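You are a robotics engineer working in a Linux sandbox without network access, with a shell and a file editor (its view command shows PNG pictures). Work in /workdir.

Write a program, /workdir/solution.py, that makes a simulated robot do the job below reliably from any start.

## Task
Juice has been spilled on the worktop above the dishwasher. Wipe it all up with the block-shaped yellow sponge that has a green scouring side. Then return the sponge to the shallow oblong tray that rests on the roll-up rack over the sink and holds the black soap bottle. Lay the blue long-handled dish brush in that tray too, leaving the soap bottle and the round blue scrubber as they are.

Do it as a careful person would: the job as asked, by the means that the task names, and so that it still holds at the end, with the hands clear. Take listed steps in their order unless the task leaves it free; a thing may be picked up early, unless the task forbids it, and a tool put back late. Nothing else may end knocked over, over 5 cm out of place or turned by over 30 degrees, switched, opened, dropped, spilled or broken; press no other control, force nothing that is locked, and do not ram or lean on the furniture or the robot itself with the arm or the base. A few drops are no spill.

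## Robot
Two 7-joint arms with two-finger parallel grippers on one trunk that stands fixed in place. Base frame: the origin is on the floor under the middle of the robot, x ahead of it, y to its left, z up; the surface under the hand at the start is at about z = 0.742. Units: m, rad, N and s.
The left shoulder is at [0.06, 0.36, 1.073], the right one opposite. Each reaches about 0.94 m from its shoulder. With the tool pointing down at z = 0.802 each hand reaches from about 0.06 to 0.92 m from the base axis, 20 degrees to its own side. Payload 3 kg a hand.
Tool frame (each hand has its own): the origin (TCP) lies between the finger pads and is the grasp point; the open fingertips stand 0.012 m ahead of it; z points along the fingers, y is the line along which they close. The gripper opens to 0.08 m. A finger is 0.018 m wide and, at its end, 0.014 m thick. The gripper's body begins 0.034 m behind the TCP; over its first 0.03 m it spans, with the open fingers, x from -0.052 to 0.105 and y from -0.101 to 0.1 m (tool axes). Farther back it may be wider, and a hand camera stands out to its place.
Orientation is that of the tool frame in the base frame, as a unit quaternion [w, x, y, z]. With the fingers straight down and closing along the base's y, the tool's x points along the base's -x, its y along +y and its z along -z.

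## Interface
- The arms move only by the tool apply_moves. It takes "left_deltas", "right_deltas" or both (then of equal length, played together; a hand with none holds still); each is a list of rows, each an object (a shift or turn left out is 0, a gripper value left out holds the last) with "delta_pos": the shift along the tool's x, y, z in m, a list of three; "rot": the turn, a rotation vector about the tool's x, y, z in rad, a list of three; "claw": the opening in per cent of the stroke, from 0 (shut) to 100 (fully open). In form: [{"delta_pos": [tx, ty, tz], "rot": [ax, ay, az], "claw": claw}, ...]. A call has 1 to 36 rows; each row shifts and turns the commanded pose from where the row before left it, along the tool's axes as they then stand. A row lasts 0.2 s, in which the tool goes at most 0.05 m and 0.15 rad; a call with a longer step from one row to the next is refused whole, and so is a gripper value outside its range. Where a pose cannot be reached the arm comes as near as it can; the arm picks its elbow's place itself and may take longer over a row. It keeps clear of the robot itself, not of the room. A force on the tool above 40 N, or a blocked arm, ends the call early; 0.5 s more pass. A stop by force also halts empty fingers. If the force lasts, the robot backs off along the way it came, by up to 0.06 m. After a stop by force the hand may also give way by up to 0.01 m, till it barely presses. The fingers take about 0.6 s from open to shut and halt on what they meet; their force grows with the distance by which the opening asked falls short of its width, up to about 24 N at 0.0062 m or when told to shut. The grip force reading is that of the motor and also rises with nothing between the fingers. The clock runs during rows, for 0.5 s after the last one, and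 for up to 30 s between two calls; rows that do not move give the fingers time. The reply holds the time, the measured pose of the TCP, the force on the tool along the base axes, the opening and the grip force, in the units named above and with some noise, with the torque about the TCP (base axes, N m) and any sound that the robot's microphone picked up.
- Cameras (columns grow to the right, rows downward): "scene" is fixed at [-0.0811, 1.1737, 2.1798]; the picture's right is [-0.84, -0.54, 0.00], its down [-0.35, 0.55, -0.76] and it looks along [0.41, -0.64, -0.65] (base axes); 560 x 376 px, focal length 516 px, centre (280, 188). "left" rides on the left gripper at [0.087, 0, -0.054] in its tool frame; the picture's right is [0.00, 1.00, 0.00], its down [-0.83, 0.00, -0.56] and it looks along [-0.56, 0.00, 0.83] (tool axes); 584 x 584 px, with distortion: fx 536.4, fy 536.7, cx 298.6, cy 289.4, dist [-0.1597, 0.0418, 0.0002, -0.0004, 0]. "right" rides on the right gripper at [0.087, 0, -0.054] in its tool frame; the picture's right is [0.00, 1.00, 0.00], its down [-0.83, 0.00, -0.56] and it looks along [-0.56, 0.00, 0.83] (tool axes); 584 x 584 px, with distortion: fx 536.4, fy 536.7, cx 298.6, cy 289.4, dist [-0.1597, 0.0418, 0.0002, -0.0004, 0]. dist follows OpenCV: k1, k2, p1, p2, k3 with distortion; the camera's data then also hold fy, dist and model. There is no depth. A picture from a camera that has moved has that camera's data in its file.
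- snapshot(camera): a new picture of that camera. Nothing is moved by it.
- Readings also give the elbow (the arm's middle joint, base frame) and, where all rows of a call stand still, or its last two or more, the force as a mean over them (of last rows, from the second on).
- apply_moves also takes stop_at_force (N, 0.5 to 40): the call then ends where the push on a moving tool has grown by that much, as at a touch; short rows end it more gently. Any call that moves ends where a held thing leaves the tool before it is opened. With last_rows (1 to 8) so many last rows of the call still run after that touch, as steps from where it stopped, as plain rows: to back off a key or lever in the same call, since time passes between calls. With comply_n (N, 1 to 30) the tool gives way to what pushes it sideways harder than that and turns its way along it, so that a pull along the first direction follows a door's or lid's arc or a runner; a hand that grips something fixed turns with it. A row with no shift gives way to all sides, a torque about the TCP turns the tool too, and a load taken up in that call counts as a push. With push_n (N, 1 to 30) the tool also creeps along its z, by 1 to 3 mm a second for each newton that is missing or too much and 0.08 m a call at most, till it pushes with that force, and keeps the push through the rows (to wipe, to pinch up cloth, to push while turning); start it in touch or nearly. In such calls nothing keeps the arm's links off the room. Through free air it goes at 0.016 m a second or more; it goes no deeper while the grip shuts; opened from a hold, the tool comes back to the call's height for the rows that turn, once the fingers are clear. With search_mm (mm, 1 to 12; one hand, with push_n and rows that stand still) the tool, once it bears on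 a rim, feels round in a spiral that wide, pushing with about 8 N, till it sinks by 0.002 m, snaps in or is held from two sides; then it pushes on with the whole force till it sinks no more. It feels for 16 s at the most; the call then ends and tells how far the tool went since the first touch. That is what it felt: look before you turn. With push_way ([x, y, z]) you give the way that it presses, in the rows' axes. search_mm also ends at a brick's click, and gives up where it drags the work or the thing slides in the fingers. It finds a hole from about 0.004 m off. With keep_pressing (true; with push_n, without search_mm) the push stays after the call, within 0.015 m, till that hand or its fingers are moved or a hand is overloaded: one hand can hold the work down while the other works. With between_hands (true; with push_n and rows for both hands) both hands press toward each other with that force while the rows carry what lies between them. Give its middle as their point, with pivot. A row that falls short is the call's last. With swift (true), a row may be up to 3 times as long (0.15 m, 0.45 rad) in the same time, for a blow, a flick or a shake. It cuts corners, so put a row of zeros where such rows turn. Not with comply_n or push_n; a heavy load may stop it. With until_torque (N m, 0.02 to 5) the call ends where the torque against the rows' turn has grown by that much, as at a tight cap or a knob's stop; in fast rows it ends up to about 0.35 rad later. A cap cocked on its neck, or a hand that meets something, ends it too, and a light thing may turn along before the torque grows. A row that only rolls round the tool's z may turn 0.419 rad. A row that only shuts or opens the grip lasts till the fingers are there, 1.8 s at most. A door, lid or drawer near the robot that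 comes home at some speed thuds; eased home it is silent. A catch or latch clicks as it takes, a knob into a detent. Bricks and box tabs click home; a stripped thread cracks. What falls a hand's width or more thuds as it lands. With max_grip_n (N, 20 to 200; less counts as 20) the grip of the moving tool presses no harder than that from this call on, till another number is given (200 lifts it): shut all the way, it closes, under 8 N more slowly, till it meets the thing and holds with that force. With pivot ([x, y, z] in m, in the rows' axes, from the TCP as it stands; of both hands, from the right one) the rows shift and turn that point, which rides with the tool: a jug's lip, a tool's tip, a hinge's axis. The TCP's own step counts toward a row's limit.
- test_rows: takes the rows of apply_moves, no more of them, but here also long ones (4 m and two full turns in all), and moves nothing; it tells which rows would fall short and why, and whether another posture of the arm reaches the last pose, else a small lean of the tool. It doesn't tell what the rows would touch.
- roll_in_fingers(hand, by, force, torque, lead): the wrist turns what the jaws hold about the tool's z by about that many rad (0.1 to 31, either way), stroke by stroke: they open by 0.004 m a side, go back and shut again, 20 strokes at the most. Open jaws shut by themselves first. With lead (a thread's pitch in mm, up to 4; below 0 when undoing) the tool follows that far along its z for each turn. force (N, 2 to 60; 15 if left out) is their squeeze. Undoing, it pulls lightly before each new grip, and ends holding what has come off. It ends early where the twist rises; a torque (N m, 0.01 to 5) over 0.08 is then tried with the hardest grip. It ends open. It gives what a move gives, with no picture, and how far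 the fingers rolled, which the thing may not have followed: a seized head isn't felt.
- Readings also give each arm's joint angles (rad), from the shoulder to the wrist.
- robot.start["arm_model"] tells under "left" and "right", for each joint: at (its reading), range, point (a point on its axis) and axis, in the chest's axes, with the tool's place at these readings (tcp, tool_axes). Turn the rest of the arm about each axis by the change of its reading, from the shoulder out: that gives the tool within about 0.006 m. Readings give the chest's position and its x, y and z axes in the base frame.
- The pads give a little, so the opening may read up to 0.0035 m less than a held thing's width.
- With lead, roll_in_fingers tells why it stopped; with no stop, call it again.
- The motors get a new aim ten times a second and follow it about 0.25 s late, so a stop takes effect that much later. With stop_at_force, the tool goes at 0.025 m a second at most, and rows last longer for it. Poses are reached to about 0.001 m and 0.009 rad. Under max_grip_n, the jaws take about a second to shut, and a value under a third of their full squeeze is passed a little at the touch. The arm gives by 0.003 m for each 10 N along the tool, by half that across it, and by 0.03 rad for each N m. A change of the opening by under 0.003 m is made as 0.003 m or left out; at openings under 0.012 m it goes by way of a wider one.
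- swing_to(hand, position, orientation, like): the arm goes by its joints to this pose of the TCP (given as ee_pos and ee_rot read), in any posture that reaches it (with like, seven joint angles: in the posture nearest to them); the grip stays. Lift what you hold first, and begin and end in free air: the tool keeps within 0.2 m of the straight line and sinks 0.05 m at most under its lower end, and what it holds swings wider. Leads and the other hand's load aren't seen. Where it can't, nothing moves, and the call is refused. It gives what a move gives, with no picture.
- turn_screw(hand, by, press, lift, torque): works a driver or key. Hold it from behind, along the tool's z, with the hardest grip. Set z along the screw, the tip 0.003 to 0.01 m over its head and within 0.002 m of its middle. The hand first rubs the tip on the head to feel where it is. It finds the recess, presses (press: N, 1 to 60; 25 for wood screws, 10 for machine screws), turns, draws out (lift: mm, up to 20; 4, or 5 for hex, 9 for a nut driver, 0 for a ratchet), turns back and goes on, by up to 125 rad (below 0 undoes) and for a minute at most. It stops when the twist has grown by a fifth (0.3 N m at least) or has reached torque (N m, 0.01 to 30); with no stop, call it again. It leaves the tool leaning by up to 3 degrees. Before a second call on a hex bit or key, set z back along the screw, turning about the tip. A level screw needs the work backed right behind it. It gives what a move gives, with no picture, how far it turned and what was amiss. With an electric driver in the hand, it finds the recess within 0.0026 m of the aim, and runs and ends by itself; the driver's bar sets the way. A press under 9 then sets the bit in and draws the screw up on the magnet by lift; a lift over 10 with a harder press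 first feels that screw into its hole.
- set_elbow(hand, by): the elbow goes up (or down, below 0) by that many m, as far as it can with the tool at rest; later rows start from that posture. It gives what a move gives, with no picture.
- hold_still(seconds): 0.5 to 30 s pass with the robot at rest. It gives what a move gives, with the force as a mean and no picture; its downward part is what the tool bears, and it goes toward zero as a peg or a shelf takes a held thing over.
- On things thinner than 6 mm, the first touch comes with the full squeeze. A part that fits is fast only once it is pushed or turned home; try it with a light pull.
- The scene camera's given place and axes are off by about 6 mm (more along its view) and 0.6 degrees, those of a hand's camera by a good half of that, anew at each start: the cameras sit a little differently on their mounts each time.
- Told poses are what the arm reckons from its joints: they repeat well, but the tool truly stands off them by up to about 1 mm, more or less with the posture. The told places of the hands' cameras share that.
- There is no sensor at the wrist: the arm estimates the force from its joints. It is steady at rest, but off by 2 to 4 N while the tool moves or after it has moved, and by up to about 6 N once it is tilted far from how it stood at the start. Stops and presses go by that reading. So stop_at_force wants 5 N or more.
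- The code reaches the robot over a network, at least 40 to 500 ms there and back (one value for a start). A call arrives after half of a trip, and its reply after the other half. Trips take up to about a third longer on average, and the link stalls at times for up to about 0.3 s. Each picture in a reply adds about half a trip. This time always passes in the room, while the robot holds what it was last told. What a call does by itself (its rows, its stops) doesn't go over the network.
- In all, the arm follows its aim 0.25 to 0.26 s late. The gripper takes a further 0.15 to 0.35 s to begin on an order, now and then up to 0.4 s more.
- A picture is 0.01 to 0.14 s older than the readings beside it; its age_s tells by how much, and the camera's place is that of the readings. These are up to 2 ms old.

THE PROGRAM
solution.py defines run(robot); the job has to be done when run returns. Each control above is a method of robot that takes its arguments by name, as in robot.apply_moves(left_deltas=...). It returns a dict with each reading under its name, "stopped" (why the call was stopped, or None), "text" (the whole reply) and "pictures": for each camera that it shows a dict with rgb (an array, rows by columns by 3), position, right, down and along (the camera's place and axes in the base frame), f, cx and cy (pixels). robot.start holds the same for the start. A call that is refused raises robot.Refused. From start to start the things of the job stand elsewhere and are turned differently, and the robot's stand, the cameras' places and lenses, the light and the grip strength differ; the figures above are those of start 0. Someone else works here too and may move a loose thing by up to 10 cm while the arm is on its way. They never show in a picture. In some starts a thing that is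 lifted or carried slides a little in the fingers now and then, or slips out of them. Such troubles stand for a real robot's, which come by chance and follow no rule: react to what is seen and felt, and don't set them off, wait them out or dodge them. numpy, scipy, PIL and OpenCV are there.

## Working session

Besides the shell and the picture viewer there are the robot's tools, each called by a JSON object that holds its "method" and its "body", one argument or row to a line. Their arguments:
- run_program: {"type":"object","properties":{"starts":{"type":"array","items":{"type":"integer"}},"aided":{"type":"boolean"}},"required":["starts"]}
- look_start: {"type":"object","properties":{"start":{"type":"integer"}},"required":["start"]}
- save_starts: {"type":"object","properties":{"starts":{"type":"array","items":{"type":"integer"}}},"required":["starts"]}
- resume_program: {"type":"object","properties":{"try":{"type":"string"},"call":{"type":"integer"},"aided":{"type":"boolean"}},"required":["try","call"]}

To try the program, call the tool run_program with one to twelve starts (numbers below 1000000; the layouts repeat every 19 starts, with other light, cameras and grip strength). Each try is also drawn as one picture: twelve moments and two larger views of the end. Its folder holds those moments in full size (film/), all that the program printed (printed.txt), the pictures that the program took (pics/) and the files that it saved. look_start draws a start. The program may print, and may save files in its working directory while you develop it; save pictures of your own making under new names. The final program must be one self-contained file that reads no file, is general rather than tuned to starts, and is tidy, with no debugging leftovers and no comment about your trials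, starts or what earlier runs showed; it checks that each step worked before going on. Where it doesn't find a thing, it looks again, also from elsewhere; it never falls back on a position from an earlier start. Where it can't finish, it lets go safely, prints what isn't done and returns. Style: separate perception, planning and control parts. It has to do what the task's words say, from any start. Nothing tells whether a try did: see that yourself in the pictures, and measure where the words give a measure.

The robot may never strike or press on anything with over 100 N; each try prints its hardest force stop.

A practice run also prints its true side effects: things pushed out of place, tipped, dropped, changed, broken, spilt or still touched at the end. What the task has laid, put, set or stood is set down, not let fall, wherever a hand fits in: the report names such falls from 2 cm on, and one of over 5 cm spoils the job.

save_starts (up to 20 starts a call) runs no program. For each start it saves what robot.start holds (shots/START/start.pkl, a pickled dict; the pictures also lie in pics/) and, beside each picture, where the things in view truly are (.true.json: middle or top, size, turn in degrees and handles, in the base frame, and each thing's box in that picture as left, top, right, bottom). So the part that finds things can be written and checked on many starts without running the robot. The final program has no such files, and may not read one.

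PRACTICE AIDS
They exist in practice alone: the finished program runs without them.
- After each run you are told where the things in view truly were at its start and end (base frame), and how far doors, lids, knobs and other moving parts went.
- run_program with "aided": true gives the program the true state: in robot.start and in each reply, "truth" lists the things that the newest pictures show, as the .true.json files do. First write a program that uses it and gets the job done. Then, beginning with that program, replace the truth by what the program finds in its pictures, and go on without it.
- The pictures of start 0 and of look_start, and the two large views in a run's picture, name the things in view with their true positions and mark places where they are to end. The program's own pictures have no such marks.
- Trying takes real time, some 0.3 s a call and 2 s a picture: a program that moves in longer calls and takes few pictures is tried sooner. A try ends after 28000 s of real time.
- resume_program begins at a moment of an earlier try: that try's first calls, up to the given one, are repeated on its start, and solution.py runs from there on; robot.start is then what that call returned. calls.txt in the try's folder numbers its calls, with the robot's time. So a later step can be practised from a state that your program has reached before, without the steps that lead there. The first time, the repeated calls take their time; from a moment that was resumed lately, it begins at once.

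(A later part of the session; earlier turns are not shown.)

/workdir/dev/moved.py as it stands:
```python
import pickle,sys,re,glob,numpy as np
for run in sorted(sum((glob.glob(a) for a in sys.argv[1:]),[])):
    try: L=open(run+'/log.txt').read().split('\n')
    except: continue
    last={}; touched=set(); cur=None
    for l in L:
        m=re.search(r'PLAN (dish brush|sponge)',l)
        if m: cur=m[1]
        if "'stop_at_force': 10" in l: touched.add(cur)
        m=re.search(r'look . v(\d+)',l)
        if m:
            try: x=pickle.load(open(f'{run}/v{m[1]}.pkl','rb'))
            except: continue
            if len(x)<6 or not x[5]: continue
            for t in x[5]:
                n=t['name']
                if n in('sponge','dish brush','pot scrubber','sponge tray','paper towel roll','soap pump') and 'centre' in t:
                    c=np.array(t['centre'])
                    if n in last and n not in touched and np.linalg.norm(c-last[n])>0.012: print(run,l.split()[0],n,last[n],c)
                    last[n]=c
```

{"method": "run_program", "body": {
  "starts": [1014,240,241,242,243,244,245,246,247,248],
  "aided": true
}}

```text
start 1014: the program ran to its end; ended at 288 s after 169 calls; force stops 0; side effects: none; picture: runs/024_start1014/film.png
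truly, at the start (base frame, m): sponge middle [0.58, 0.3, 0.929]; sponge tray top [0.757, -0.203, 0.932], turned -90.0 degrees; dish brush middle [0.755, 0.291, 0.94], turned -12.0 degrees; scrubber grip middle [0.778, -0.188, 1.0], turned -78.0 degrees; rack rod middle [0.703, -0.262, 0.925], turned to 0.0 degrees (shut 0.0, open 42.0); rack rod middle [0.703, -0.247, 0.925], turned to -0.0 degrees (shut 0.0, open 42.0); rack rod middle [0.703, -0.278, 0.925], turned to -0.0 degrees (shut 0.0, open 42.0); rack rod middle [0.703, -0.232, 0.925], turned to 0.0 degrees (shut 0.0, open 42.0); rack rod middle [0.703, -0.293, 0.925], turned to -0.0 degrees (shut 0.0, open 42.0); rack rod middle [0.703, -0.217, 0.925], turned to -0.0 degrees (shut 0.0, open 42.0); rack rod middle [0.703, -0.202, 0.925], turned to -0.0 degrees (shut 0.0, open 42.0); rack rod middle [0.703, -0.187, 0.925], turned to 0.0 degrees (shut 0.0, open 42.0); rack rod middle [0.703, -0.172, 0.925], turned to 0.0 degrees (shut 0.0, open 42.0); roll-up drying rack middle [0.703, -0.338, 0.924], turned -90.0 degrees; pot scrubber middle [0.778, -0.188, 0.953]; sponge tray middle [0.757, -0.203, 0.938], turned -88.0 degrees
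truly, at the end (base frame, m): sponge middle [0.653, -0.176, 0.946]; sponge tray top [0.757, -0.203, 0.932], turned -90.0 degrees; dish brush middle [0.707, -0.257, 0.958], turned 174.0 degrees; roll-up drying rack middle [0.703, -0.338, 0.924], turned -90.0 degrees; rack rod middle [0.703, -0.293, 0.925], turned to -0.0 degrees (shut 0.0, open 42.0); rack rod middle [0.703, -0.278, 0.925], turned to -0.0 degrees (shut 0.0, open 42.0); rack rod middle [0.703, -0.262, 0.925], turned to 0.0 degrees (shut 0.0, open 42.0); rack rod middle [0.703, -0.247, 0.925], turned to -0.0 degrees (shut 0.0, open 42.0); rack rod middle [0.703, -0.232, 0.925], turned to -0.0 degrees (shut 0.0, open 42.0); rack rod middle [0.703, -0.217, 0.925], turned to 0.0 degrees (shut 0.0, open 42.0)
truly, parts that move: rack rod turns from 0 (shut) to 42 (open) degrees: 0 at the start, 0 to 0 on the way, 0 at the end; rack rod turns from 0 (shut) to 42 (open) degrees: -0 at the start, -0 to -0 on the way, -0 at the end; rack rod turns from 0 (shut) to 42 (open) degrees: -0 at the start, -0 to -0 on the way, -0 at the end; rack rod turns from 0 (shut) to 42 (open) degrees: 0 at the start, 0 to 0 on the way, -0 at the end; rack rod turns from 0 (shut) to 42 (open) degrees: -0 at the start, -0 to -0 on the way, -0 at the end; rack rod turns from 0 (shut) to 42 (open) degrees: -0 at the start, -0 to -0 on the way, 0 at the end; rack rod turns from 0 (shut) to 42 (open) degrees: -0 at the start, -0 to -0 on the way, -0 at the end; rack rod turns from 0 (shut) to 42 (open) degrees: 0 at the start, 0 to 0 on the way, -0 at the end
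done: the juice is wiped up, the sponge and the brush lie in the tray

start 240: the program ran to its end; ended at 272 s after 137 calls; force stops 0; side effects: none; picture: runs/024_start240/film.png
truly, at the start (base frame, m): sponge middle [0.58, 0.3, 0.929]; sponge tray top [0.757, -0.203, 0.932], turned -90.0 degrees; dish brush middle [0.742, 0.011, 0.94], turned -36.0 degrees; scrubber grip middle [0.778, -0.188, 1.0], turned -78.0 degrees; rack rod middle [0.703, -0.172, 0.925], turned to 0.0 degrees (shut 0.0, open 42.0); rack rod middle [0.703, -0.187, 0.925], turned to 0.0 degrees (shut 0.0, open 42.0); rack rod middle [0.703, -0.157, 0.925], turned to 0.0 degrees (shut 0.0, open 42.0); rack rod middle [0.703, -0.202, 0.925], turned to -0.0 degrees (shut 0.0, open 42.0); rack rod middle [0.703, -0.142, 0.925], turned to -0.0 degrees (shut 0.0, open 42.0); rack rod middle [0.703, -0.217, 0.925], turned to -0.0 degrees (shut 0.0, open 42.0); rack rod middle [0.703, -0.127, 0.925], turned to -0.0 degrees (shut 0.0, open 42.0); rack rod middle [0.703, -0.232, 0.925], turned to 0.0 degrees (shut 0.0, open 42.0); rack rod middle [0.703, -0.111, 0.925], turned to 0.0 degrees (shut 0.0, open 42.0); rack rod middle [0.703, -0.247, 0.925], turned to -0.0 degrees (shut 0.0, open 42.0); rack rod middle [0.703, -0.096, 0.925], turned to -0.0 degrees (shut 0.0, open 42.0); rack rod middle [0.703, -0.262, 0.925], turned to 0.0 degrees (shut 0.0, open 42.0)
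truly, at the end (base frame, m): sponge middle [0.653, -0.176, 0.946]; dish brush middle [0.706, -0.256, 0.958], turned 176.0 degrees; pull-down spray head middle [0.741, -0.506, 1.174], slid to -0.0 (shut 0.0, open 0.058); roll-up drying rack middle [0.703, -0.338, 0.924], turned -90.0 degrees; rack rod middle [0.703, -0.293, 0.925], turned to -0.0 degrees (shut 0.0, open 42.0); rack rod middle [0.703, -0.278, 0.925], turned to -0.0 degrees (shut 0.0, open 42.0); rack rod middle [0.703, -0.262, 0.925], turned to 0.0 degrees (shut 0.0, open 42.0); rack rod middle [0.703, -0.247, 0.925], turned to -0.0 degrees (shut 0.0, open 42.0); rack rod middle [0.703, -0.232, 0.925], turned to -0.0 degrees (shut 0.0, open 42.0); rack rod middle [0.703, -0.217, 0.925], turned to 0.0 degrees (shut 0.0, open 42.0)
truly, parts that move: rack rod turns from 0 (shut) to 42 (open) degrees: 0 at the start, 0 to 0 on the way, 0 at the end; rack rod turns from 0 (shut) to 42 (open) degrees: 0 at the start, 0 to 0 on the way, -0 at the end; rack rod turns from 0 (shut) to 42 (open) degrees: 0 at the start, 0 to 0 on the way, 0 at the end; rack rod turns from 0 (shut) to 42 (open) degrees: -0 at the start, -0 to -0 on the way, -0 at the end; rack rod turns from 0 (shut) to 42 (open) degrees: -0 at the start, -0 to -0 on the way, -0 at the end; rack rod turns from 0 (shut) to 42 (open) degrees: -0 at the start, -0 to -0 on the way, 0 at the end; rack rod turns from 0 (shut) to 42 (open) degrees: -0 at the start, -0 to -0 on the way, -0 at the end; rack rod turns from 0 (shut) to 42 (open) degrees: 0 at the start, 0 to 0 on the way, -0 at the end
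done: the juice is wiped up, the sponge and the brush lie in the tray

start 241: the program ran to its end; ended at 263 s after 140 calls; force stops 0; side effects: none; picture: runs/024_start241/film.png
truly, at the start (base frame, m): sponge middle [0.48, 0.3, 0.929]; dish brush middle [0.681, 0.233, 0.94], turned -140.0 degrees; scrubber grip middle [0.678, -0.188, 1.0], turned -78.0 degrees; soap pump middle [0.792, -0.216, 1.147], slid to -0.0 (shut 0.0, open 0.011); rack rod middle [0.603, -0.247, 0.925], turned to -0.0 degrees (shut 0.0, open 42.0); rack rod middle [0.603, -0.262, 0.925], turned to 0.0 degrees (shut 0.0, open 42.0); pot scrubber middle [0.678, -0.188, 0.953]; rack rod middle [0.603, -0.232, 0.925], turned to 0.0 degrees (shut 0.0, open 42.0); rack rod middle [0.603, -0.278, 0.925], turned to -0.0 degrees (shut 0.0, open 42.0); rack rod middle [0.603, -0.217, 0.925], turned to -0.0 degrees (shut 0.0, open 42.0); rack rod middle [0.603, -0.293, 0.925], turned to -0.0 degrees (shut 0.0, open 42.0); rack rod middle [0.603, -0.202, 0.925], turned to -0.0 degrees (shut 0.0, open 42.0); sponge tray middle [0.657, -0.203, 0.938], turned -88.0 degrees; rack rod middle [0.603, -0.187, 0.925], turned to 0.0 degrees (shut 0.0, open 42.0); rack rod middle [0.603, -0.172, 0.925], turned to 0.0 degrees (shut 0.0, open 42.0); roll-up drying rack middle [0.603, -0.338, 0.924], turned -90.0 degrees
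truly, at the end (base frame, m): sponge middle [0.555, -0.176, 0.946]; sponge tray top [0.657, -0.203, 0.932], turned -90.0 degrees; dish brush middle [0.608, -0.255, 0.958], turned 175.0 degrees; pull-down spray head middle [0.641, -0.506, 1.174], slid to -0.0 (shut 0.0, open 0.058); roll-up drying rack middle [0.603, -0.338, 0.924], turned -90.0 degrees; tap spout middle [0.763, -0.506, 1.251], turned to 0.0 degrees (shut 0.0, open 35.0); rack rod middle [0.603, -0.293, 0.925], turned to -0.0 degrees (shut 0.0, open 42.0); rack rod middle [0.603, -0.278, 0.925], turned to -0.0 degrees (shut 0.0, open 42.0); rack rod middle [0.603, -0.262, 0.925], turned to 0.0 degrees (shut 0.0, open 42.0); paper towel roll middle [0.766, 0.512, 1.062], turned -90.0 degrees; rack rod middle [0.603, -0.247, 0.925], turned to -0.0 degrees (shut 0.0, open 42.0); rack rod middle [0.603, -0.232, 0.925], turned to -0.0 degrees (shut 0.0, open 42.0); rack rod middle [0.603, -0.217, 0.925], turned to 0.0 degrees (shut 0.0, open 42.0); rack rod middle [0.603, -0.202, 0.925], turned to -0.0 degrees (shut 0.0, open 42.0); rack rod middle [0.603, -0.187, 0.925], turned to -0.0 degrees (shut 0.0, open 42.0); scrubber grip middle [0.678, -0.188, 1.0], turned -78.0 degrees
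truly, parts that move: soap pump slides from 0 (shut) to 11 (open) mm: -0 at the start, -0 to -0 on the way, -0 at the end; rack rod turns from 0 (shut) to 42 (open) degrees: -0 at the start, -0 to -0 on the way, -0 at the end; rack rod turns from 0 (shut) to 42 (open) degrees: 0 at the start, 0 to 0 on the way, 0 at the end; rack rod turns from 0 (shut) to 42 (open) degrees: 0 at the start, 0 to 0 on the way, -0 at the end; rack rod turns from 0 (shut) to 42 (open) degrees: -0 at the start, -0 to -0 on the way, -0 at the end; rack rod turns from 0 (shut) to 42 (open) degrees: -0 at the start, -0 to -0 on the way, 0 at the end; rack rod turns from 0 (shut) to 42 (open) degrees: -0 at the start, -0 to -0 on the way, -0 at the end; rack rod turns from 0 (shut) to 42 (open) degrees: -0 at the start, -0 to -0 on the way, -0 at the end
done: the juice is wiped up, the sponge and the brush lie in the tray

start 242: the program ran to its end; ended at 249 s after 143 calls; force stops 0; side effects: none; picture: runs/024_start242/film.png
truly, at the start (base frame, m): sponge middle [0.53, 0.3, 0.929]; sponge tray top [0.707, -0.203, 0.932], turned -90.0 degrees; dish brush middle [0.593, 0.028, 0.94], turned 74.0 degrees; pull-down spray head middle [0.691, -0.506, 1.174], slid to -0.0 (shut 0.0, open 0.058); soap pump middle [0.842, -0.216, 1.147], slid to -0.0 (shut 0.0, open 0.011); scrubber grip middle [0.728, -0.188, 1.0], turned -78.0 degrees; rack rod middle [0.653, -0.278, 0.925], turned to -0.0 degrees (shut 0.0, open 42.0); rack rod middle [0.653, -0.293, 0.925], turned to -0.0 degrees (shut 0.0, open 42.0); rack rod middle [0.653, -0.262, 0.925], turned to 0.0 degrees (shut 0.0, open 42.0); rack rod middle [0.653, -0.247, 0.925], turned to -0.0 degrees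 (shut 0.0, open 42.0); rack rod middle [0.653, -0.232, 0.925], turned to 0.0 degrees (shut 0.0, open 42.0); roll-up drying rack middle [0.653, -0.338, 0.924], turned -90.0 degrees; rack rod middle [0.653, -0.217, 0.925], turned to -0.0 degrees (shut 0.0, open 42.0); pot scrubber middle [0.728, -0.188, 0.953]; rack rod middle [0.653, -0.202, 0.925], turned to -0.0 degrees (shut 0.0, open 42.0); rack rod middle [0.653, -0.187, 0.925], turned to 0.0 degrees (shut 0.0, open 42.0)
truly, at the end (base frame, m): sponge middle [0.603, -0.175, 0.946]; sponge tray top [0.707, -0.203, 0.932], turned -90.0 degrees; dish brush middle [0.658, -0.257, 0.958], turned 174.0 degrees; pull-down spray head middle [0.691, -0.506, 1.174], slid to -0.0 (shut 0.0, open 0.058); roll-up drying rack middle [0.653, -0.338, 0.924], turned -90.0 degrees; rack rod middle [0.653, -0.293, 0.925], turned to -0.0 degrees (shut 0.0, open 42.0); rack rod middle [0.653, -0.278, 0.925], turned to -0.0 degrees (shut 0.0, open 42.0); rack rod middle [0.653, -0.262, 0.925], turned to 0.0 degrees (shut 0.0, open 42.0); rack rod middle [0.653, -0.247, 0.925], turned to -0.0 degrees (shut 0.0, open 42.0); rack rod middle [0.653, -0.232, 0.925], turned to -0.0 degrees (shut 0.0, open 42.0); rack rod middle [0.653, -0.217, 0.925], turned to 0.0 degrees (shut 0.0, open 42.0); paper towel roll middle [0.816, 0.512, 1.062], turned -90.0 degrees; rack rod middle [0.653, -0.202, 0.925], turned to -0.0 degrees (shut 0.0, open 42.0); rack rod middle [0.653, -0.187, 0.925], turned to -0.0 degrees (shut 0.0, open 42.0); rack rod middle [0.653, -0.172, 0.925], turned to 0.0 degrees (shut 0.0, open 42.0); scrubber grip middle [0.728, -0.188, 1.0], turned -78.0 degrees
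truly, parts that move: pull-down spray head slides from 0 (shut) to 58 (open) mm: -0 at the start, -0 to -0 on the way, -0 at the end; soap pump slides from 0 (shut) to 11 (open) mm: -0 at the start, -0 to -0 on the way, -0 at the end; rack rod turns from 0 (shut) to 42 (open) degrees: -0 at the start, -0 to -0 on the way, -0 at the end; rack rod turns from 0 (shut) to 42 (open) degrees: -0 at the start, -0 to -0 on the way, -0 at the end; rack rod turns from 0 (shut) to 42 (open) degrees: 0 at the start, 0 to 0 on the way, 0 at the end; rack rod turns from 0 (shut) to 42 (open) degrees: -0 at the start, -0 to -0 on the way, -0 at the end; rack rod turns from 0 (shut) to 42 (open) degrees: 0 at the start, 0 to 0 on the way, -0 at the end; rack rod turns from 0 (shut) to 42 (open) degrees: -0 at the start, -0 to -0 on the way, 0 at the end
done: the juice is wiped up, the sponge and the brush lie in the tray

start 243: the program ran to its end; ended at 307 s after 186 calls; force stops 0; side effects: none; picture: runs/024_start243/film.png
truly, at the start (base frame, m): sponge middle [0.73, 0.35, 0.929]; sponge tray top [0.907, -0.153, 0.932], turned -90.0 degrees; dish brush middle [0.98, 0.217, 0.94], turned 168.0 degrees; rack rod middle [0.853, -0.212, 0.925], turned to 0.0 degrees (shut 0.0, open 42.0); rack rod middle [0.853, -0.197, 0.925], turned to -0.0 degrees (shut 0.0, open 42.0); rack rod middle [0.853, -0.228, 0.925], turned to -0.0 degrees (shut 0.0, open 42.0); rack rod middle [0.853, -0.182, 0.925], turned to 0.0 degrees (shut 0.0, open 42.0); rack rod middle [0.853, -0.243, 0.925], turned to -0.0 degrees (shut 0.0, open 42.0); rack rod middle [0.853, -0.167, 0.925], turned to -0.0 degrees (shut 0.0, open 42.0); rack rod middle [0.853, -0.152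, 0.925], turned to -0.0 degrees (shut 0.0, open 42.0); rack rod middle [0.853, -0.137, 0.925], turned to 0.0 degrees (shut 0.0, open 42.0); rack rod middle [0.853, -0.122, 0.925], turned to 0.0 degrees (shut 0.0, open 42.0); roll-up drying rack middle [0.853, -0.288, 0.924], turned -90.0 degrees; rack rod middle [0.853, -0.107, 0.925], turned to 0.0 degrees (shut 0.0, open 42.0); rack rod middle [0.853, -0.092, 0.925], turned to -0.0 degrees (shut 0.0, open 42.0); rack rod middle [0.853, -0.077, 0.925], turned to -0.0 degrees (shut 0.0, open 42.0)
truly, at the end (base frame, m): sponge middle [0.804, -0.125, 0.946]; dish brush middle [0.858, -0.205, 0.958], turned 175.0 degrees
truly, parts that move: rack rod turns from 0 (shut) to 42 (open) degrees: 0 at the start, 0 to 0 on the way, 0 at the end; rack rod turns from 0 (shut) to 42 (open) degrees: -0 at the start, -0 to -0 on the way, -0 at the end; rack rod turns from 0 (shut) to 42 (open) degrees: -0 at the start, -0 to -0 on the way, -0 at the end; rack rod turns from 0 (shut) to 42 (open) degrees: 0 at the start, 0 to 0 on the way, -0 at the end; rack rod turns from 0 (shut) to 42 (open) degrees: -0 at the start, -0 to -0 on the way, -0 at the end; rack rod turns from 0 (shut) to 42 (open) degrees: -0 at the start, -0 to -0 on the way, 0 at the end; rack rod turns from 0 (shut) to 42 (open) degrees: -0 at the start, -0 to -0 on the way, -0 at the end; rack rod turns from 0 (shut) to 42 (open) degrees: 0 at the start, 0 to 0 on the way, -0 at the end
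trying again: the left arm was stopped in row 9 (left hand): the held thing left the tool; the commanded pose is now the measured one
trying again: the left arm was stopped in row 9 (left hand): the held thing left the tool; the commanded pose is now the measured one
done: the juice is wiped up, the sponge and the brush lie in the tray

start 244: the program ran to its end; ended at 211 s after 143 calls; force stops 0; side effects: none; picture: runs/024_start244/film.png
truly, at the start (base frame, m): sponge middle [0.58, 0.3, 0.929]; sponge tray top [0.757, -0.203, 0.932], turned -90.0 degrees; dish brush middle [0.699, 0.094, 0.94], turned -138.0 degrees; rack rod middle [0.703, -0.142, 0.925], turned to -0.0 degrees (shut 0.0, open 42.0); rack rod middle [0.703, -0.157, 0.925], turned to 0.0 degrees (shut 0.0, open 42.0); rack rod middle [0.703, -0.127, 0.925], turned to -0.0 degrees (shut 0.0, open 42.0); rack rod middle [0.703, -0.172, 0.925], turned to 0.0 degrees (shut 0.0, open 42.0); rack rod middle [0.703, -0.111, 0.925], turned to 0.0 degrees (shut 0.0, open 42.0); rack rod middle [0.703, -0.187, 0.925], turned to 0.0 degrees (shut 0.0, open 42.0); rack rod middle [0.703, -0.096, 0.925], turned to -0.0 degrees (shut 0.0, open 42.0); rack rod middle [0.703, -0.202, 0.925], turned to -0.0 degrees (shut 0.0, open 42.0); rack rod middle [0.703, -0.217, 0.925], turned to -0.0 degrees (shut 0.0, open 42.0); rack rod middle [0.703, -0.232, 0.925], turned to 0.0 degrees (shut 0.0, open 42.0); rack rod middle [0.703, -0.247, 0.925], turned to -0.0 degrees (shut 0.0, open 42.0); scrubber grip middle [0.778, -0.188, 1.0], turned -78.0 degrees; rack rod middle [0.703, -0.262, 0.925], turned to 0.0 degrees (shut 0.0, open 42.0)
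truly, at the end (base frame, m): sponge middle [0.652, -0.176, 0.946]; dish brush middle [0.706, -0.255, 0.958], turned 175.0 degrees; pull-down spray head middle [0.741, -0.506, 1.174], slid to -0.0 (shut 0.0, open 0.058); roll-up drying rack middle [0.703, -0.338, 0.924], turned -90.0 degrees; rack rod middle [0.703, -0.293, 0.925], turned to -0.0 degrees (shut 0.0, open 42.0); rack rod middle [0.703, -0.278, 0.925], turned to -0.0 degrees (shut 0.0, open 42.0); rack rod middle [0.703, -0.262, 0.925], turned to 0.0 degrees (shut 0.0, open 42.0); rack rod middle [0.703, -0.247, 0.925], turned to -0.0 degrees (shut 0.0, open 42.0); rack rod middle [0.703, -0.232, 0.925], turned to -0.0 degrees (shut 0.0, open 42.0); rack rod middle [0.703, -0.217, 0.925], turned to 0.0 degrees (shut 0.0, open 42.0)
truly, parts that move: rack rod turns from 0 (shut) to 42 (open) degrees: -0 at the start, -0 to -0 on the way, -0 at the end; rack rod turns from 0 (shut) to 42 (open) degrees: 0 at the start, 0 to 0 on the way, 0 at the end; rack rod turns from 0 (shut) to 42 (open) degrees: -0 at the start, -0 to -0 on the way, -0 at the end; rack rod turns from 0 (shut) to 42 (open) degrees: 0 at the start, 0 to 0 on the way, 0 at the end; rack rod turns from 0 (shut) to 42 (open) degrees: 0 at the start, 0 to 0 on the way, 0 at the end; rack rod turns from 0 (shut) to 42 (open) degrees: 0 at the start, 0 to 0 on the way, -0 at the end; rack rod turns from 0 (shut) to 42 (open) degrees: -0 at the start, -0 to -0 on the way, -0 at the end; rack rod turns from 0 (shut) to 42 (open) degrees: -0 at the start, -0 to -0 on the way, -0 at the end
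done: the juice is wiped up, the sponge and the brush lie in the tray

start 245: the program ran to its end; ended at 199 s after 139 calls; force stops 0; side effects: none; picture: runs/024_start245/film.png
truly, at the start (base frame, m): sponge middle [0.58, 0.3, 0.929]; dish brush middle [0.839, -0.007, 0.94], turned 163.0 degrees; scrubber grip middle [0.778, -0.188, 1.0], turned -78.0 degrees; rack rod middle [0.703, -0.202, 0.925], turned to -0.0 degrees (shut 0.0, open 42.0); rack rod middle [0.703, -0.217, 0.925], turned to -0.0 degrees (shut 0.0, open 42.0); rack rod middle [0.703, -0.187, 0.925], turned to 0.0 degrees (shut 0.0, open 42.0); rack rod middle [0.703, -0.232, 0.925], turned to 0.0 degrees (shut 0.0, open 42.0); rack rod middle [0.703, -0.172, 0.925], turned to 0.0 degrees (shut 0.0, open 42.0); rack rod middle [0.703, -0.247, 0.925], turned to -0.0 degrees (shut 0.0, open 42.0); pot scrubber middle [0.778, -0.188, 0.953]; rack rod middle [0.703, -0.157, 0.925], turned to 0.0 degrees (shut 0.0, open 42.0); rack rod middle [0.703, -0.262, 0.925], turned to 0.0 degrees (shut 0.0, open 42.0); sponge tray middle [0.757, -0.203, 0.938], turned -88.0 degrees; rack rod middle [0.703, -0.142, 0.925], turned to -0.0 degrees (shut 0.0, open 42.0); rack rod middle [0.703, -0.278, 0.925], turned to -0.0 degrees (shut 0.0, open 42.0); soap pump middle [0.892, -0.216, 1.147], slid to -0.0 (shut 0.0, open 0.011)
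truly, at the end (base frame, m): sponge middle [0.652, -0.176, 0.946]; dish brush middle [0.718, -0.255, 0.958], turned 176.0 degrees; pull-down spray head middle [0.741, -0.506, 1.174], slid to -0.0 (shut 0.0, open 0.058); roll-up drying rack middle [0.703, -0.338, 0.924], turned -90.0 degrees; rack rod middle [0.703, -0.293, 0.925], turned to -0.0 degrees (shut 0.0, open 42.0); rack rod middle [0.703, -0.278, 0.925], turned to -0.0 degrees (shut 0.0, open 42.0); rack rod middle [0.703, -0.262, 0.925], turned to 0.0 degrees (shut 0.0, open 42.0); rack rod middle [0.703, -0.247, 0.925], turned to -0.0 degrees (shut 0.0, open 42.0); rack rod middle [0.703, -0.232, 0.925], turned to -0.0 degrees (shut 0.0, open 42.0); rack rod middle [0.703, -0.217, 0.925], turned to 0.0 degrees (shut 0.0, open 42.0)
truly, parts that move: rack rod turns from 0 (shut) to 42 (open) degrees: -0 at the start, -0 to -0 on the way, -0 at the end; rack rod turns from 0 (shut) to 42 (open) degrees: -0 at the start, -0 to -0 on the way, 0 at the end; rack rod turns from 0 (shut) to 42 (open) degrees: 0 at the start, 0 to 0 on the way, -0 at the end; rack rod turns from 0 (shut) to 42 (open) degrees: 0 at the start, 0 to 0 on the way, -0 at the end; rack rod turns from 0 (shut) to 42 (open) degrees: 0 at the start, 0 to 0 on the way, 0 at the end; rack rod turns from 0 (shut) to 42 (open) degrees: -0 at the start, -0 to -0 on the way, -0 at the end; rack rod turns from 0 (shut) to 42 (open) degrees: 0 at the start, 0 to 0 on the way, 0 at the end; rack rod turns from 0 (shut) to 42 (open) degrees: 0 at the start, 0 to 0 on the way, 0 at the end
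done: the juice is wiped up, the sponge and the brush lie in the tray

start 246: the program ran to its end; ended at 266 s after 165 calls; force stops 0; side effects: none; picture: runs/024_start246/film.png
truly, at the start (base frame, m): sponge middle [0.58, 0.3, 0.929]; dish brush middle [0.714, 0.303, 0.94], turned -93.0 degrees; scrubber grip middle [0.778, -0.188, 1.0], turned -78.0 degrees; soap pump middle [0.892, -0.216, 1.147], slid to -0.0 (shut 0.0, open 0.011); rack rod middle [0.703, -0.157, 0.925], turned to 0.0 degrees (shut 0.0, open 42.0); rack rod middle [0.703, -0.142, 0.925], turned to -0.0 degrees (shut 0.0, open 42.0); rack rod middle [0.703, -0.172, 0.925], turned to 0.0 degrees (shut 0.0, open 42.0); rack rod middle [0.703, -0.126, 0.925], turned to -0.0 degrees (shut 0.0, open 42.0); rack rod middle [0.703, -0.187, 0.925], turned to 0.0 degrees (shut 0.0, open 42.0); rack rod middle [0.703, -0.111, 0.925], turned to 0.0 degrees (shut 0.0, open 42.0); rack rod middle [0.703, -0.202, 0.925], turned to -0.0 degrees (shut 0.0, open 42.0); rack rod middle [0.703, -0.096, 0.925], turned to -0.0 degrees (shut 0.0, open 42.0); pot scrubber middle [0.778, -0.188, 0.953]; rack rod middle [0.703, -0.217, 0.925], turned to -0.0 degrees (shut 0.0, open 42.0); rack rod middle [0.703, -0.232, 0.925], turned to 0.0 degrees (shut 0.0, open 42.0); rack rod middle [0.703, -0.247, 0.925], turned to -0.0 degrees (shut 0.0, open 42.0)
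truly, at the end (base frame, m): sponge middle [0.655, -0.176, 0.946]; dish brush middle [0.71, -0.258, 0.958], turned 175.0 degrees; pull-down spray head middle [0.742, -0.506, 1.174], slid to -0.0 (shut 0.0, open 0.058); roll-up drying rack middle [0.703, -0.337, 0.924], turned -90.0 degrees; rack rod middle [0.703, -0.292, 0.925], turned to -0.0 degrees (shut 0.0, open 42.0); rack rod middle [0.703, -0.277, 0.925], turned to -0.0 degrees (shut 0.0, open 42.0); rack rod middle [0.703, -0.262, 0.925], turned to 0.0 degrees (shut 0.0, open 42.0); rack rod middle [0.703, -0.247, 0.925], turned to -0.0 degrees (shut 0.0, open 42.0); rack rod middle [0.703, -0.232, 0.925], turned to -0.0 degrees (shut 0.0, open 42.0); rack rod middle [0.703, -0.217, 0.925], turned to 0.0 degrees (shut 0.0, open 42.0)
truly, parts that move: soap pump slides from 0 (shut) to 11 (open) mm: -0 at the start, -0 to -0 on the way, -0 at the end; rack rod turns from 0 (shut) to 42 (open) degrees: 0 at the start, 0 to 0 on the way, 0 at the end; rack rod turns from 0 (shut) to 42 (open) degrees: -0 at the start, -0 to -0 on the way, 0 at the end; rack rod turns from 0 (shut) to 42 (open) degrees: 0 at the start, 0 to 0 on the way, 0 at the end; rack rod turns from 0 (shut) to 42 (open) degrees: -0 at the start, -0 to -0 on the way, -0 at the end; rack rod turns from 0 (shut) to 42 (open) degrees: 0 at the start, 0 to 0 on the way, -0 at the end; rack rod turns from 0 (shut) to 42 (open) degrees: 0 at the start, 0 to 0 on the way, 0 at the end; rack rod turns from 0 (shut) to 42 (open) degrees: -0 at the start, -0 to -0 on the way, 0 at the end
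trying again: the left arm was stopped in row 9 (left hand): the held thing left the tool; the commanded pose is now the measured one
done: the juice is wiped up, the sponge and the brush lie in the tray

start 247: the program ran to its end; ended at 241 s after 144 calls; force stops 0; side effects: none; picture: runs/024_start247/film.png
truly, at the start (base frame, m): sponge middle [0.58, 0.35, 0.929]; dish brush middle [0.769, 0.334, 0.94], turned -159.0 degrees; scrubber grip middle [0.778, -0.138, 1.0], turned -78.0 degrees; soap pump middle [0.892, -0.166, 1.147], slid to -0.0 (shut 0.0, open 0.011); rack rod middle [0.703, -0.092, 0.925], turned to -0.0 degrees (shut 0.0, open 42.0); rack rod middle [0.703, -0.107, 0.925], turned to 0.0 degrees (shut 0.0, open 42.0); rack rod middle [0.703, -0.077, 0.925], turned to -0.0 degrees (shut 0.0, open 42.0); rack rod middle [0.703, -0.122, 0.925], turned to 0.0 degrees (shut 0.0, open 42.0); rack rod middle [0.703, -0.061, 0.925], turned to 0.0 degrees (shut 0.0, open 42.0); rack rod middle [0.703, -0.137, 0.925], turned to 0.0 degrees (shut 0.0, open 42.0); rack rod middle [0.703, -0.046, 0.925], turned to -0.0 degrees (shut 0.0, open 42.0); rack rod middle [0.703, -0.152, 0.925], turned to -0.0 degrees (shut 0.0, open 42.0); rack rod middle [0.703, -0.167, 0.925], turned to -0.0 degrees (shut 0.0, open 42.0); rack rod middle [0.703, -0.182, 0.925], turned to 0.0 degrees (shut 0.0, open 42.0); pot scrubber middle [0.778, -0.138, 0.953]; rack rod middle [0.703, -0.197, 0.925], turned to -0.0 degrees (shut 0.0, open 42.0)
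truly, at the end (base frame, m): sponge middle [0.653, -0.124, 0.946]; dish brush middle [0.712, -0.205, 0.958], turned 173.0 degrees; roll-up drying rack middle [0.703, -0.288, 0.924], turned -90.0 degrees; rack rod middle [0.703, -0.243, 0.925], turned to -0.0 degrees (shut 0.0, open 42.0); rack rod middle [0.703, -0.228, 0.925], turned to -0.0 degrees (shut 0.0, open 42.0); tap spout middle [0.863, -0.456, 1.251], turned to 0.0 degrees (shut 0.0, open 35.0)
truly, parts that move: soap pump slides from 0 (shut) to 11 (open) mm: -0 at the start, -0 to -0 on the way, -0 at the end; rack rod turns from 0 (shut) to 42 (open) degrees: -0 at the start, -0 to -0 on the way, 0 at the end; rack rod turns from 0 (shut) to 42 (open) degrees: 0 at the start, 0 to 0 on the way, 0 at the end; rack rod turns from 0 (shut) to 42 (open) degrees: -0 at the start, -0 to -0 on the way, -0 at the end; rack rod turns from 0 (shut) to 42 (open) degrees: 0 at the start, 0 to 0 on the way, 0 at the end; rack rod turns from 0 (shut) to 42 (open) degrees: 0 at the start, 0 to 0 on the way, 0 at the end; rack rod turns from 0 (shut) to 42 (open) degrees: 0 at the start, 0 to 0 on the way, 0 at the end; rack rod turns from 0 (shut) to 42 (open) degrees: -0 at the start, -0 to -0 on the way, -0 at the end
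done: the juice is wiped up, the sponge and the brush lie in the tray

start 248: the program ran to its end; ended at 289 s after 187 calls; force stops 0; side effects: none; picture: runs/024_start248/film.png
truly, at the start (base frame, m): sponge middle [0.58, 0.3, 0.929]; sponge tray top [0.757, -0.203, 0.932], turned -90.0 degrees; dish brush middle [0.84, 0.296, 0.94], turned -139.0 degrees; scrubber grip middle [0.778, -0.188, 1.0], turned -78.0 degrees; soap pump middle [0.892, -0.216, 1.147], slid to -0.0 (shut 0.0, open 0.011); rack rod middle [0.703, -0.202, 0.925], turned to -0.0 degrees (shut 0.0, open 42.0); rack rod middle [0.703, -0.187, 0.925], turned to 0.0 degrees (shut 0.0, open 42.0); rack rod middle [0.703, -0.217, 0.925], turned to -0.0 degrees (shut 0.0, open 42.0); rack rod middle [0.703, -0.172, 0.925], turned to 0.0 degrees (shut 0.0, open 42.0); rack rod middle [0.703, -0.232, 0.925], turned to 0.0 degrees (shut 0.0, open 42.0); rack rod middle [0.703, -0.157, 0.925], turned to 0.0 degrees (shut 0.0, open 42.0); rack rod middle [0.703, -0.247, 0.925], turned to -0.0 degrees (shut 0.0, open 42.0); rack rod middle [0.703, -0.142, 0.925], turned to -0.0 degrees (shut 0.0, open 42.0); rack rod middle [0.703, -0.262, 0.925], turned to 0.0 degrees (shut 0.0, open 42.0); pot scrubber middle [0.778, -0.188, 0.953]; rack rod middle [0.703, -0.126, 0.925], turned to -0.0 degrees (shut 0.0, open 42.0)
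truly, at the end (base frame, m): sponge middle [0.65, -0.175, 0.946]; dish brush middle [0.71, -0.254, 0.958], turned 176.0 degrees; pull-down spray head middle [0.742, -0.506, 1.174], slid to -0.0 (shut 0.0, open 0.058); roll-up drying rack middle [0.703, -0.337, 0.924], turned -90.0 degrees; rack rod middle [0.703, -0.292, 0.925], turned to -0.0 degrees (shut 0.0, open 42.0); rack rod middle [0.703, -0.277, 0.925], turned to -0.0 degrees (shut 0.0, open 42.0); rack rod middle [0.703, -0.262, 0.925], turned to 0.0 degrees (shut 0.0, open 42.0); rack rod middle [0.703, -0.247, 0.925], turned to -0.0 degrees (shut 0.0, open 42.0); rack rod middle [0.703, -0.232, 0.925], turned to -0.0 degrees (shut 0.0, open 42.0); rack rod middle [0.703, -0.217, 0.925], turned to 0.0 degrees (shut 0.0, open 42.0)
truly, parts that move: soap pump slides from 0 (shut) to 11 (open) mm: -0 at the start, -0 to -0 on the way, -0 at the end; rack rod turns from 0 (shut) to 42 (open) degrees: -0 at the start, -0 to -0 on the way, -0 at the end; rack rod turns from 0 (shut) to 42 (open) degrees: 0 at the start, 0 to 0 on the way, -0 at the end; rack rod turns from 0 (shut) to 42 (open) degrees: -0 at the start, -0 to -0 on the way, 0 at the end; rack rod turns from 0 (shut) to 42 (open) degrees: 0 at the start, 0 to 0 on the way, 0 at the end; rack rod turns from 0 (shut) to 42 (open) degrees: 0 at the start, 0 to 0 on the way, -0 at the end; rack rod turns from 0 (shut) to 42 (open) degrees: 0 at the start, 0 to 0 on the way, 0 at the end; rack rod turns from 0 (shut) to 42 (open) degrees: -0 at the start, -0 to -0 on the way, -0 at the end
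trying again: the right arm was stopped in row 4 (right hand): the held thing left the tool; the commanded pose is now the measured one
done: the juice is wiped up, the sponge and the brush lie in the tray
```

```bash
cd /workdir; python3 dev/slips.py 'runs/023_*' 'runs/024_*'; python3 dev/moved.py 'runs/024_*'; grep -h "LOOK_FOR_JUICE" runs/024_*/log.txt | awk '{print $3}' | tr '\n' ' '; echo; grep -B3 -A1 "left the tool" runs/024_start243/log.txt runs/024_start246/log.txt runs/024_start248/log.txt | cut -c1-190
```

```text
023_start100 l site 0.007 0.046 tilt -0.00 -0.35 -0.23 ('0.0475', '21.0') ok
023_start100 r site 0.007 0.046 tilt 0.03 -0.02 0.32 ('0.0472', '20.4') ok
023_start101 l site 0.007 0.046 tilt 0.00 -0.09 -0.21 ('0.0475', '15.2') SLIP 4.7s tcp [0.7919, 0.2098, 0.9883] -> [0.803 0.218 0.947] yaw 137 tilt 0
023_start101 l site 0.007 0.046 tilt 0.00 -0.09 -0.74 ('0.0475', '12.5') SLIP 2.5s tcp [0.8025, 0.2183, 0.9899]
023_start16/ r site 0.007 0.046 tilt -0.00 -0.02 0.72 ('0.0478', '13.6') SLIP 2.2s tcp [0.6403, 0.0427, 0.9934] -> [0.636 0.039 0.95 ] yaw 48 tilt 0
023_start16/ r site 0.007 0.046 tilt -0.00 -0.02 0.84 ('0.0478', '10.5') SLIP 6.1s tcp [0.5533, -0.0674, 0.9932] -> [ 0.558 -0.025  0.95 ] yaw 48 tilt 0
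023_start16/ r site 0.007 0.046 tilt -0.00 -0.02 0.84 ('0.0478', '11.4') ok
023_start237 l site 0.007 0.046 tilt 0.00 -0.02 0.41 ('0.0476', '14.9') ok
023_start237 r site 0.007 0.046 tilt 0.03 -0.02 0.28 ('0.0478', '14.7') SLIP 3.9s tcp [0.5639, 0.005, 0.9893] -> [0.617 0.007 0.945] yaw 1 tilt 0
023_start237 r site 0.007 0.046 tilt 0.03 -0.02 0.32 ('0.0476', '15.2') ok
024_start101 l site 0.007 0.046 tilt 0.00 -0.09 -0.21 ('0.0475', '15.1') ok
024_start101 r site 0.007 0.046 tilt -0.00 -0.02 0.51 ('0.0477', '15.2') ok
024_start240 r site 0.007 0.046 tilt 0.05 0.30 3.11 ('0.0473', '21.1') ok
024_start241 r site 0.007 0.046 tilt 0.03 -0.13 0.99 ('0.0473', '22.6') ok
024_start242 r site 0.007 0.046 tilt 0.03 -0.09 1.00 ('0.0475', '12.9') ok
024_start243 l site 0.007 0.046 tilt -0.00 -0.35 -0.19 ('0.0478', '22.2') SLIP 5.0s tcp [0.7311, 0.1324, 0.9899] -> [0.775 0.156 0.947] yaw -6 tilt 0
024_start243 l site 0.007 0.046 tilt -0.00 -0.02 -0.11 ('0.0475', '18.7') SLIP 5.2s tcp [0.6218, 0.0688, 0.9906] -> [0.598 0.069 0.947] yaw -11 tilt 0
024_start243 r site 0.007 0.046 tilt 0.03 -0.02 0.12 ('0.0475', '18.9') ok
024_start244 r site 0.007 0.046 tilt 0.00 -0.02 0.73 ('0.0478', '10.7') ok
024_start245 r site 0.007 0.046 tilt 0.07 -0.16 0.59 ('0.047', '21.2') ok
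024_start246 l site 0.007 0.046 tilt 0.00 0.02 -1.63 ('0.0475', '14.4') SLIP 4.7s tcp [0.6743, 0.0988, 0.9923] -> [0.68  0.128 0.948] yaw 52 tilt 0
024_start246 r site 0.007 0.046 tilt 0.00 -0.13 0.91 ('0.0475', '14.9') ok
024_start247 l site 0.007 0.046 tilt -0.00 -0.24 0.38 ('0.0477', '12.0') ok
024_start248 l site 0.007 0.046 tilt -0.00 -0.02 0.72 ('0.0476', '11.7') ok
024_start248 r site 0.007 0.046 tilt 0.03 -0.02 0.30 ('0.0476', '11.0') SLIP 2.2s tcp [0.6847, 0.0174, 0.9904] -> [ 0.674 -0.008  0.947] yaw 6 tilt 0
024_start248 r site 0.007 0.046 tilt 0.03 -0.02 0.40 ('0.0476', '11.8') ok
(0.0, (0.0, (0.0, (0.0, (0.0, (0.0, (0.0, (0.0, (0.0, (0.0, (0.0, (0.0, (0.0, (0.0, (0.0, (0.0, (0.0, (0.0, (0.0, (0.0, 
runs/024_start243/log.txt-  55.3    look l v16
runs/024_start243/log.txt-  55.3 HAS_SLID False
runs/024_start243/log.txt-  58.9    mv l 19 {'stop_at_force': 6.0} [0.7282, 0.2334, 0.9351] F [-0.8, -1.2, 1.7] w 0.042 6.2 stopped in row 12 (left hand): the force on the tool changed by as
runs/024_start243/log.txt:  62.0    mv l 16 {'push_n': 6.0} [0.6755, 0.1418, 0.9332] F [0.0, 0.3, 1.6] w 0.043 5.9 stopped in row 12 (left hand): the held thing left the tool; the commanded 
runs/024_start243/log.txt-  64.1    mv l 7 {'push_n': 6.0} [0.642, 0.0844, 0.9313] F [1.6, 3.0, 4.8] w 0.0432 6.3 
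--
runs/024_start243/log.txt- 183.3    mv l 4  [0.9025, 0.2326, 0.9905] F [0.8, -2.1, -1.5] w 0.0478 22.0 
runs/024_start243/log.txt- 183.3    look l v43
runs/024_start243/log.txt- 183.3 HAS_SLID False
runs/024_start243/log.txt: 186.2    mv l 15  [0.7311, 0.1324, 0.9899] F [1.4, -1.6, -1.3] w 0.044 0.0 stopped in row 9 (left hand): the held thing left the tool; the commanded pose is now th
runs/024_start243/log.txt: 186.2 PRINT trying again: the left arm was stopped in row 9 (left hand): the held thing left the tool; the commanded pose is now the measured one
runs/024_start243/log.txt- 187.5    mv l 1  [0.731, 0.1323, 0.9901] F [1.3, -1.6, -0.1] w 0.08 0.0 
--
runs/024_start243/log.txt- 218.4    mv l 4  [0.7763, 0.1555, 0.9902] F [0.8, -1.8, -2.1] w 0.0475 19.1 
runs/024_start243/log.txt- 218.4    look l v51
runs/024_start243/log.txt- 218.4 HAS_SLID False
runs/024_start243/log.txt: 221.5    mv l 9  [0.6218, 0.0688, 0.9906] F [1.3, -1.5, -1.0] w 0.0445 0.1 stopped in row 9 (left hand): the held thing left the tool; the commanded pose is now th
runs/024_start243/log.txt: 221.5 PRINT trying again: the left arm was stopped in row 9 (left hand): the held thing left the tool; the commanded pose is now the measured one
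runs/024_start243/log.txt- 222.8    mv l 1  [0.6217, 0.0687, 0.9906] F [1.4, -1.6, -1.1] w 0.08 0.0 
--
runs/024_start246/log.txt- 176.0    mv l 4  [0.7065, 0.2256, 0.9923] F [1.3, -0.4, -1.7] w 0.0475 15.2 
runs/024_start246/log.txt- 176.0    look l v43
runs/024_start246/log.txt- 176.0 HAS_SLID False
runs/024_start246/log.txt: 178.7    mv l 15  [0.6743, 0.0988, 0.9923] F [1.3, 0.0, 0.2] w 0.0439 0.0 stopped in row 9 (left hand): the held thing left the tool; the commanded pose is now the
runs/024_start246/log.txt: 178.7 PRINT trying again: the left arm was stopped in row 9 (left hand): the held thing left the tool; the commanded pose is now the measured one
runs/024_start246/log.txt- 180.0    mv l 1  [0.6743, 0.0987, 0.9923] F [1.0, -0.1, -0.1] w 0.0799 0.1 
--
runs/024_start248/log.txt- 210.3    mv r 1  [0.6869, 0.0175, 0.9604] F [-1.5, -1.1, 2.7] w 0.0476 11.0 
runs/024_start248/log.txt- 210.3    look r v52
runs/024_start248/log.txt- 210.3   fit dish brush m 0.91 at [0.683 0.017 0.947] yaw 0 tilt 0 bottom 0.9147 ERR [-3.1  0.5 -1.5] yaw 0.0
runs/024_start248/log.txt: 212.5    mv r 4  [0.6847, 0.0174, 0.9904] F [-2.1, -0.5, -0.6] w 0.0436 0.0 stopped in row 4 (right hand): the held thing left the tool; the commanded pose is now 
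runs/024_start248/log.txt: 212.5 PRINT trying again: the right arm was stopped in row 4 (right hand): the held thing left the tool; the commanded pose is now the measured one
runs/024_start248/log.txt- 213.8    mv r 1  [0.6848, 0.0174, 0.9904] F [-2.0, -0.5, -0.6] w 0.0796 0.1 
```

```bash
cd /workdir; grep -h "left the tool" runs/0[12]*/log.txt runs/021*/printed.txt | grep -v PRINT | grep -v push_n | sed 's/stopped in row/ROW/; s/(.*//' | awk '{ if ($0 ~ /w 0\.0[0-9]* [01]\.[0-9]/ || $0 ~ /trying/) print }' | cut -c1-140
```

```text
 144.1    mv l 33  [0.863, 0.1848, 0.9946] F [2.4, 1.3, 0.8] w 0.0122 0.0 ROW 4 
 206.1    mv r 4  [0.6217, 0.0672, 1.02] F [1.1, -0.4, 0.2] w 0.0439 0.1 ROW 4 
 226.0    mv r 4  [0.6283, 0.0476, 1.0193] F [1.2, -0.5, -0.8] w 0.0418 0.1 ROW 4 
 163.5    mv l 3  [0.6954, 0.2643, 1.0061] F [-1.5, -1.7, 0.6] w 0.044 0.1 ROW 3 
 235.2    mv r 6  [0.5769, 0.0037, 1.0055] F [1.1, 0.8, 0.8] w 0.044 0.0 ROW 5 
 140.4    mv l 4  [0.6383, 0.388, 1.0206] F [-0.4, -0.2, -0.4] w 0.0441 0.1 ROW 4 
 165.4    mv l 4  [0.6458, 0.3859, 1.0209] F [-1.3, -0.7, 1.0] w 0.0441 0.1 ROW 4 
 156.6    mv l 4  [0.6974, 0.2649, 1.0212] F [1.6, 0.6, 2.6] w 0.0441 0.0 ROW 4 
 157.6    mv l 6  [0.5814, 0.1908, 1.0178] F [1.1, -0.7, 0.6] w 0.0441 0.0 ROW 4 
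 171.2    mv l 3  [0.827, 0.2766, 0.9918] F [0.7, 0.8, -2.0] w 0.0439 0.1 ROW 3 
 201.9    mv l 36  [0.7805, 0.1933, 0.9913] F [0.6, 1.3, -1.9] w 0.0416 0.2 ROW 12 
 410.9    mv l 3  [0.8011, 0.2629, 0.9725] F [0.6, 0.9, -1.8] w 0.0539 0.1 ROW 3 
 156.3    mv l 23  [0.63, 0.0467, 1.0212] F [2.4, 0.9, 2.1] w 0.0437 0.1 ROW 9 
 202.6    mv r 23  [0.564, -0.0154, 0.9867] F [-0.1, 1.3, -0.8] w 0.0117 0.0 ROW 11 
 283.5    mv r 4  [0.4514, -0.2626, 0.9746] F [1.3, 1.9, 0.2] w 0.0401 1.3 ROW 3 
 183.9    mv r 13  [0.6384, -0.0458, 1.0199] F [0.6, -1.3, 0.8] w 0.0444 0.0 ROW 5 
 141.9    mv l 24  [0.5832, 0.2221, 1.0203] F [-1.1, 0.8, -0.3] w 0.0437 0.0 ROW 8 
 146.6    mv l 4  [0.6732, 0.2013, 1.0189] F [0.0, -1.2, 1.7] w 0.042 0.0 ROW 4 
 173.6    mv r 4  [0.6438, 0.177, 1.0179] F [-0.1, -0.3, -0.4] w 0.0439 0.0 ROW 4 
 202.3    mv r 16  [0.4813, -0.0933, 1.0187] F [-1.2, 0.9, 0.7] w 0.0439 0.0 ROW 11 
 170.3    mv l 34  [0.7899, 0.2094, 0.9915] F [-0.7, 3.0, 0.2] w 0.044 0.1 ROW 9 
 196.2    mv l 3  [0.7987, 0.217, 0.9915] F [0.0, 1.8, 0.0] w 0.0408 0.0 ROW 3 
 225.2    mv l 26  [0.7527, 0.1342, 0.9908] F [-0.3, 2.7, -0.7] w 0.0439 0.1 ROW 11 
 255.4    mv l 22  [0.7177, 0.0867, 0.9921] F [-0.6, 1.5, -1.4] w 0.0438 0.0 ROW 12 
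 151.9    mv l 33  [0.7498, 0.1089, 0.9956] F [-0.3, 0.7, 1.5] w 0.0113 0.1 ROW 22 
 178.6    mv l 34  [0.7524, 0.1383, 0.9922] F [-0.3, 1.3, -0.9] w 0.0438 0.2 ROW 18 
 169.4    mv l 15  [0.6924, 0.0808, 0.9899] F [0.1, -0.7, -1.9] w 0.0437 0.0 ROW 10 
 153.0    mv l 34  [0.6937, 0.0755, 1.0084] F [1.2, 0.8, 0.7] w 0.0113 0.0 ROW 32 
 144.7    mv l 17  [0.6048, 0.2878, 0.991] F [-1.2, -0.9, 0.6] w 0.0441 0.0 ROW 5 
 170.9    mv l 16  [0.573, 0.1833, 0.9915] F [-0.1, 1.0, 0.4] w 0.0441 0.2 ROW 8 
 194.2    mv l 4  [0.5862, 0.2266, 0.992] F [-1.4, -1.6, -0.5] w 0.0441 0.0 ROW 4 
 219.5    mv l 10  [0.5479, 0.1293, 0.9913] F [-1.6, -0.3, -0.4] w 0.0441 0.2 ROW 5 
 156.8    mv l 14  [0.8195, 0.1516, 0.9912] F [-0.4, 0.9, 0.9] w 0.044 0.1 ROW 5 
 182.6    mv l 12  [0.6228, 0.0694, 0.9928] F [-1.4, 1.2, -1.2] w 0.0442 0.0 ROW 12 
 216.2    mv r 9  [0.6551, -0.0365, 0.9917] F [-1.3, -1.3, -1.3] w 0.044 0.0 ROW 6 
 198.9    mv l 18  [0.6906, 0.1811, 0.9926] F [-1.8, -0.3, -0.2] w 0.0442 0.0 ROW 6 
 239.1    mv l 5  [0.7273, 0.1913, 1.0011] F [0.9, 0.9, -0.9] w 0.0439 0.0 ROW 5 
 186.6    mv l 34  [0.7919, 0.2098, 0.9883] F [-0.1, -1.0, 1.1] w 0.0426 0.1 ROW 9 
 227.2    mv l 4  [0.8025, 0.2183, 0.9899] F [0.0, -0.5, 0.1] w 0.0428 0.1 ROW 4 
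 175.5    mv r 4  [0.6403, 0.0427, 0.9934] F [-1.5, -0.4, -0.2] w 0.0439 0.1 ROW 4 
 212.8    mv r 6  [0.5533, -0.0674, 0.9932] F [-1.0, 0.2, -0.6] w 0.0434 0.0 ROW 5 
 215.1    mv r 6  [0.5639, 0.005, 0.9893] F [0.1, -1.0, 0.2] w 0.0439 0.1 ROW 6 
 186.2    mv l 15  [0.7311, 0.1324, 0.9899] F [1.4, -1.6, -1.3] w 0.044 0.0 ROW 9 
 221.5    mv l 9  [0.6218, 0.0688, 0.9906] F [1.3, -1.5, -1.0] w 0.0445 0.1 ROW 9 
 178.7    mv l 15  [0.6743, 0.0988, 0.9923] F [1.3, 0.0, 0.2] w 0.0439 0.0 ROW 9 
 212.5    mv r 4  [0.6847, 0.0174, 0.9904] F [-2.1, -0.5, -0.6] w 0.0436 0.0 ROW 4 
trying again: the left arm was ROW 21 
trying again: the left arm was ROW 14 
trying again: the right arm was ROW 5 
trying again: the right arm was ROW 5 
trying again: the left arm was ROW 17 
trying again: the right arm was ROW 5 
```

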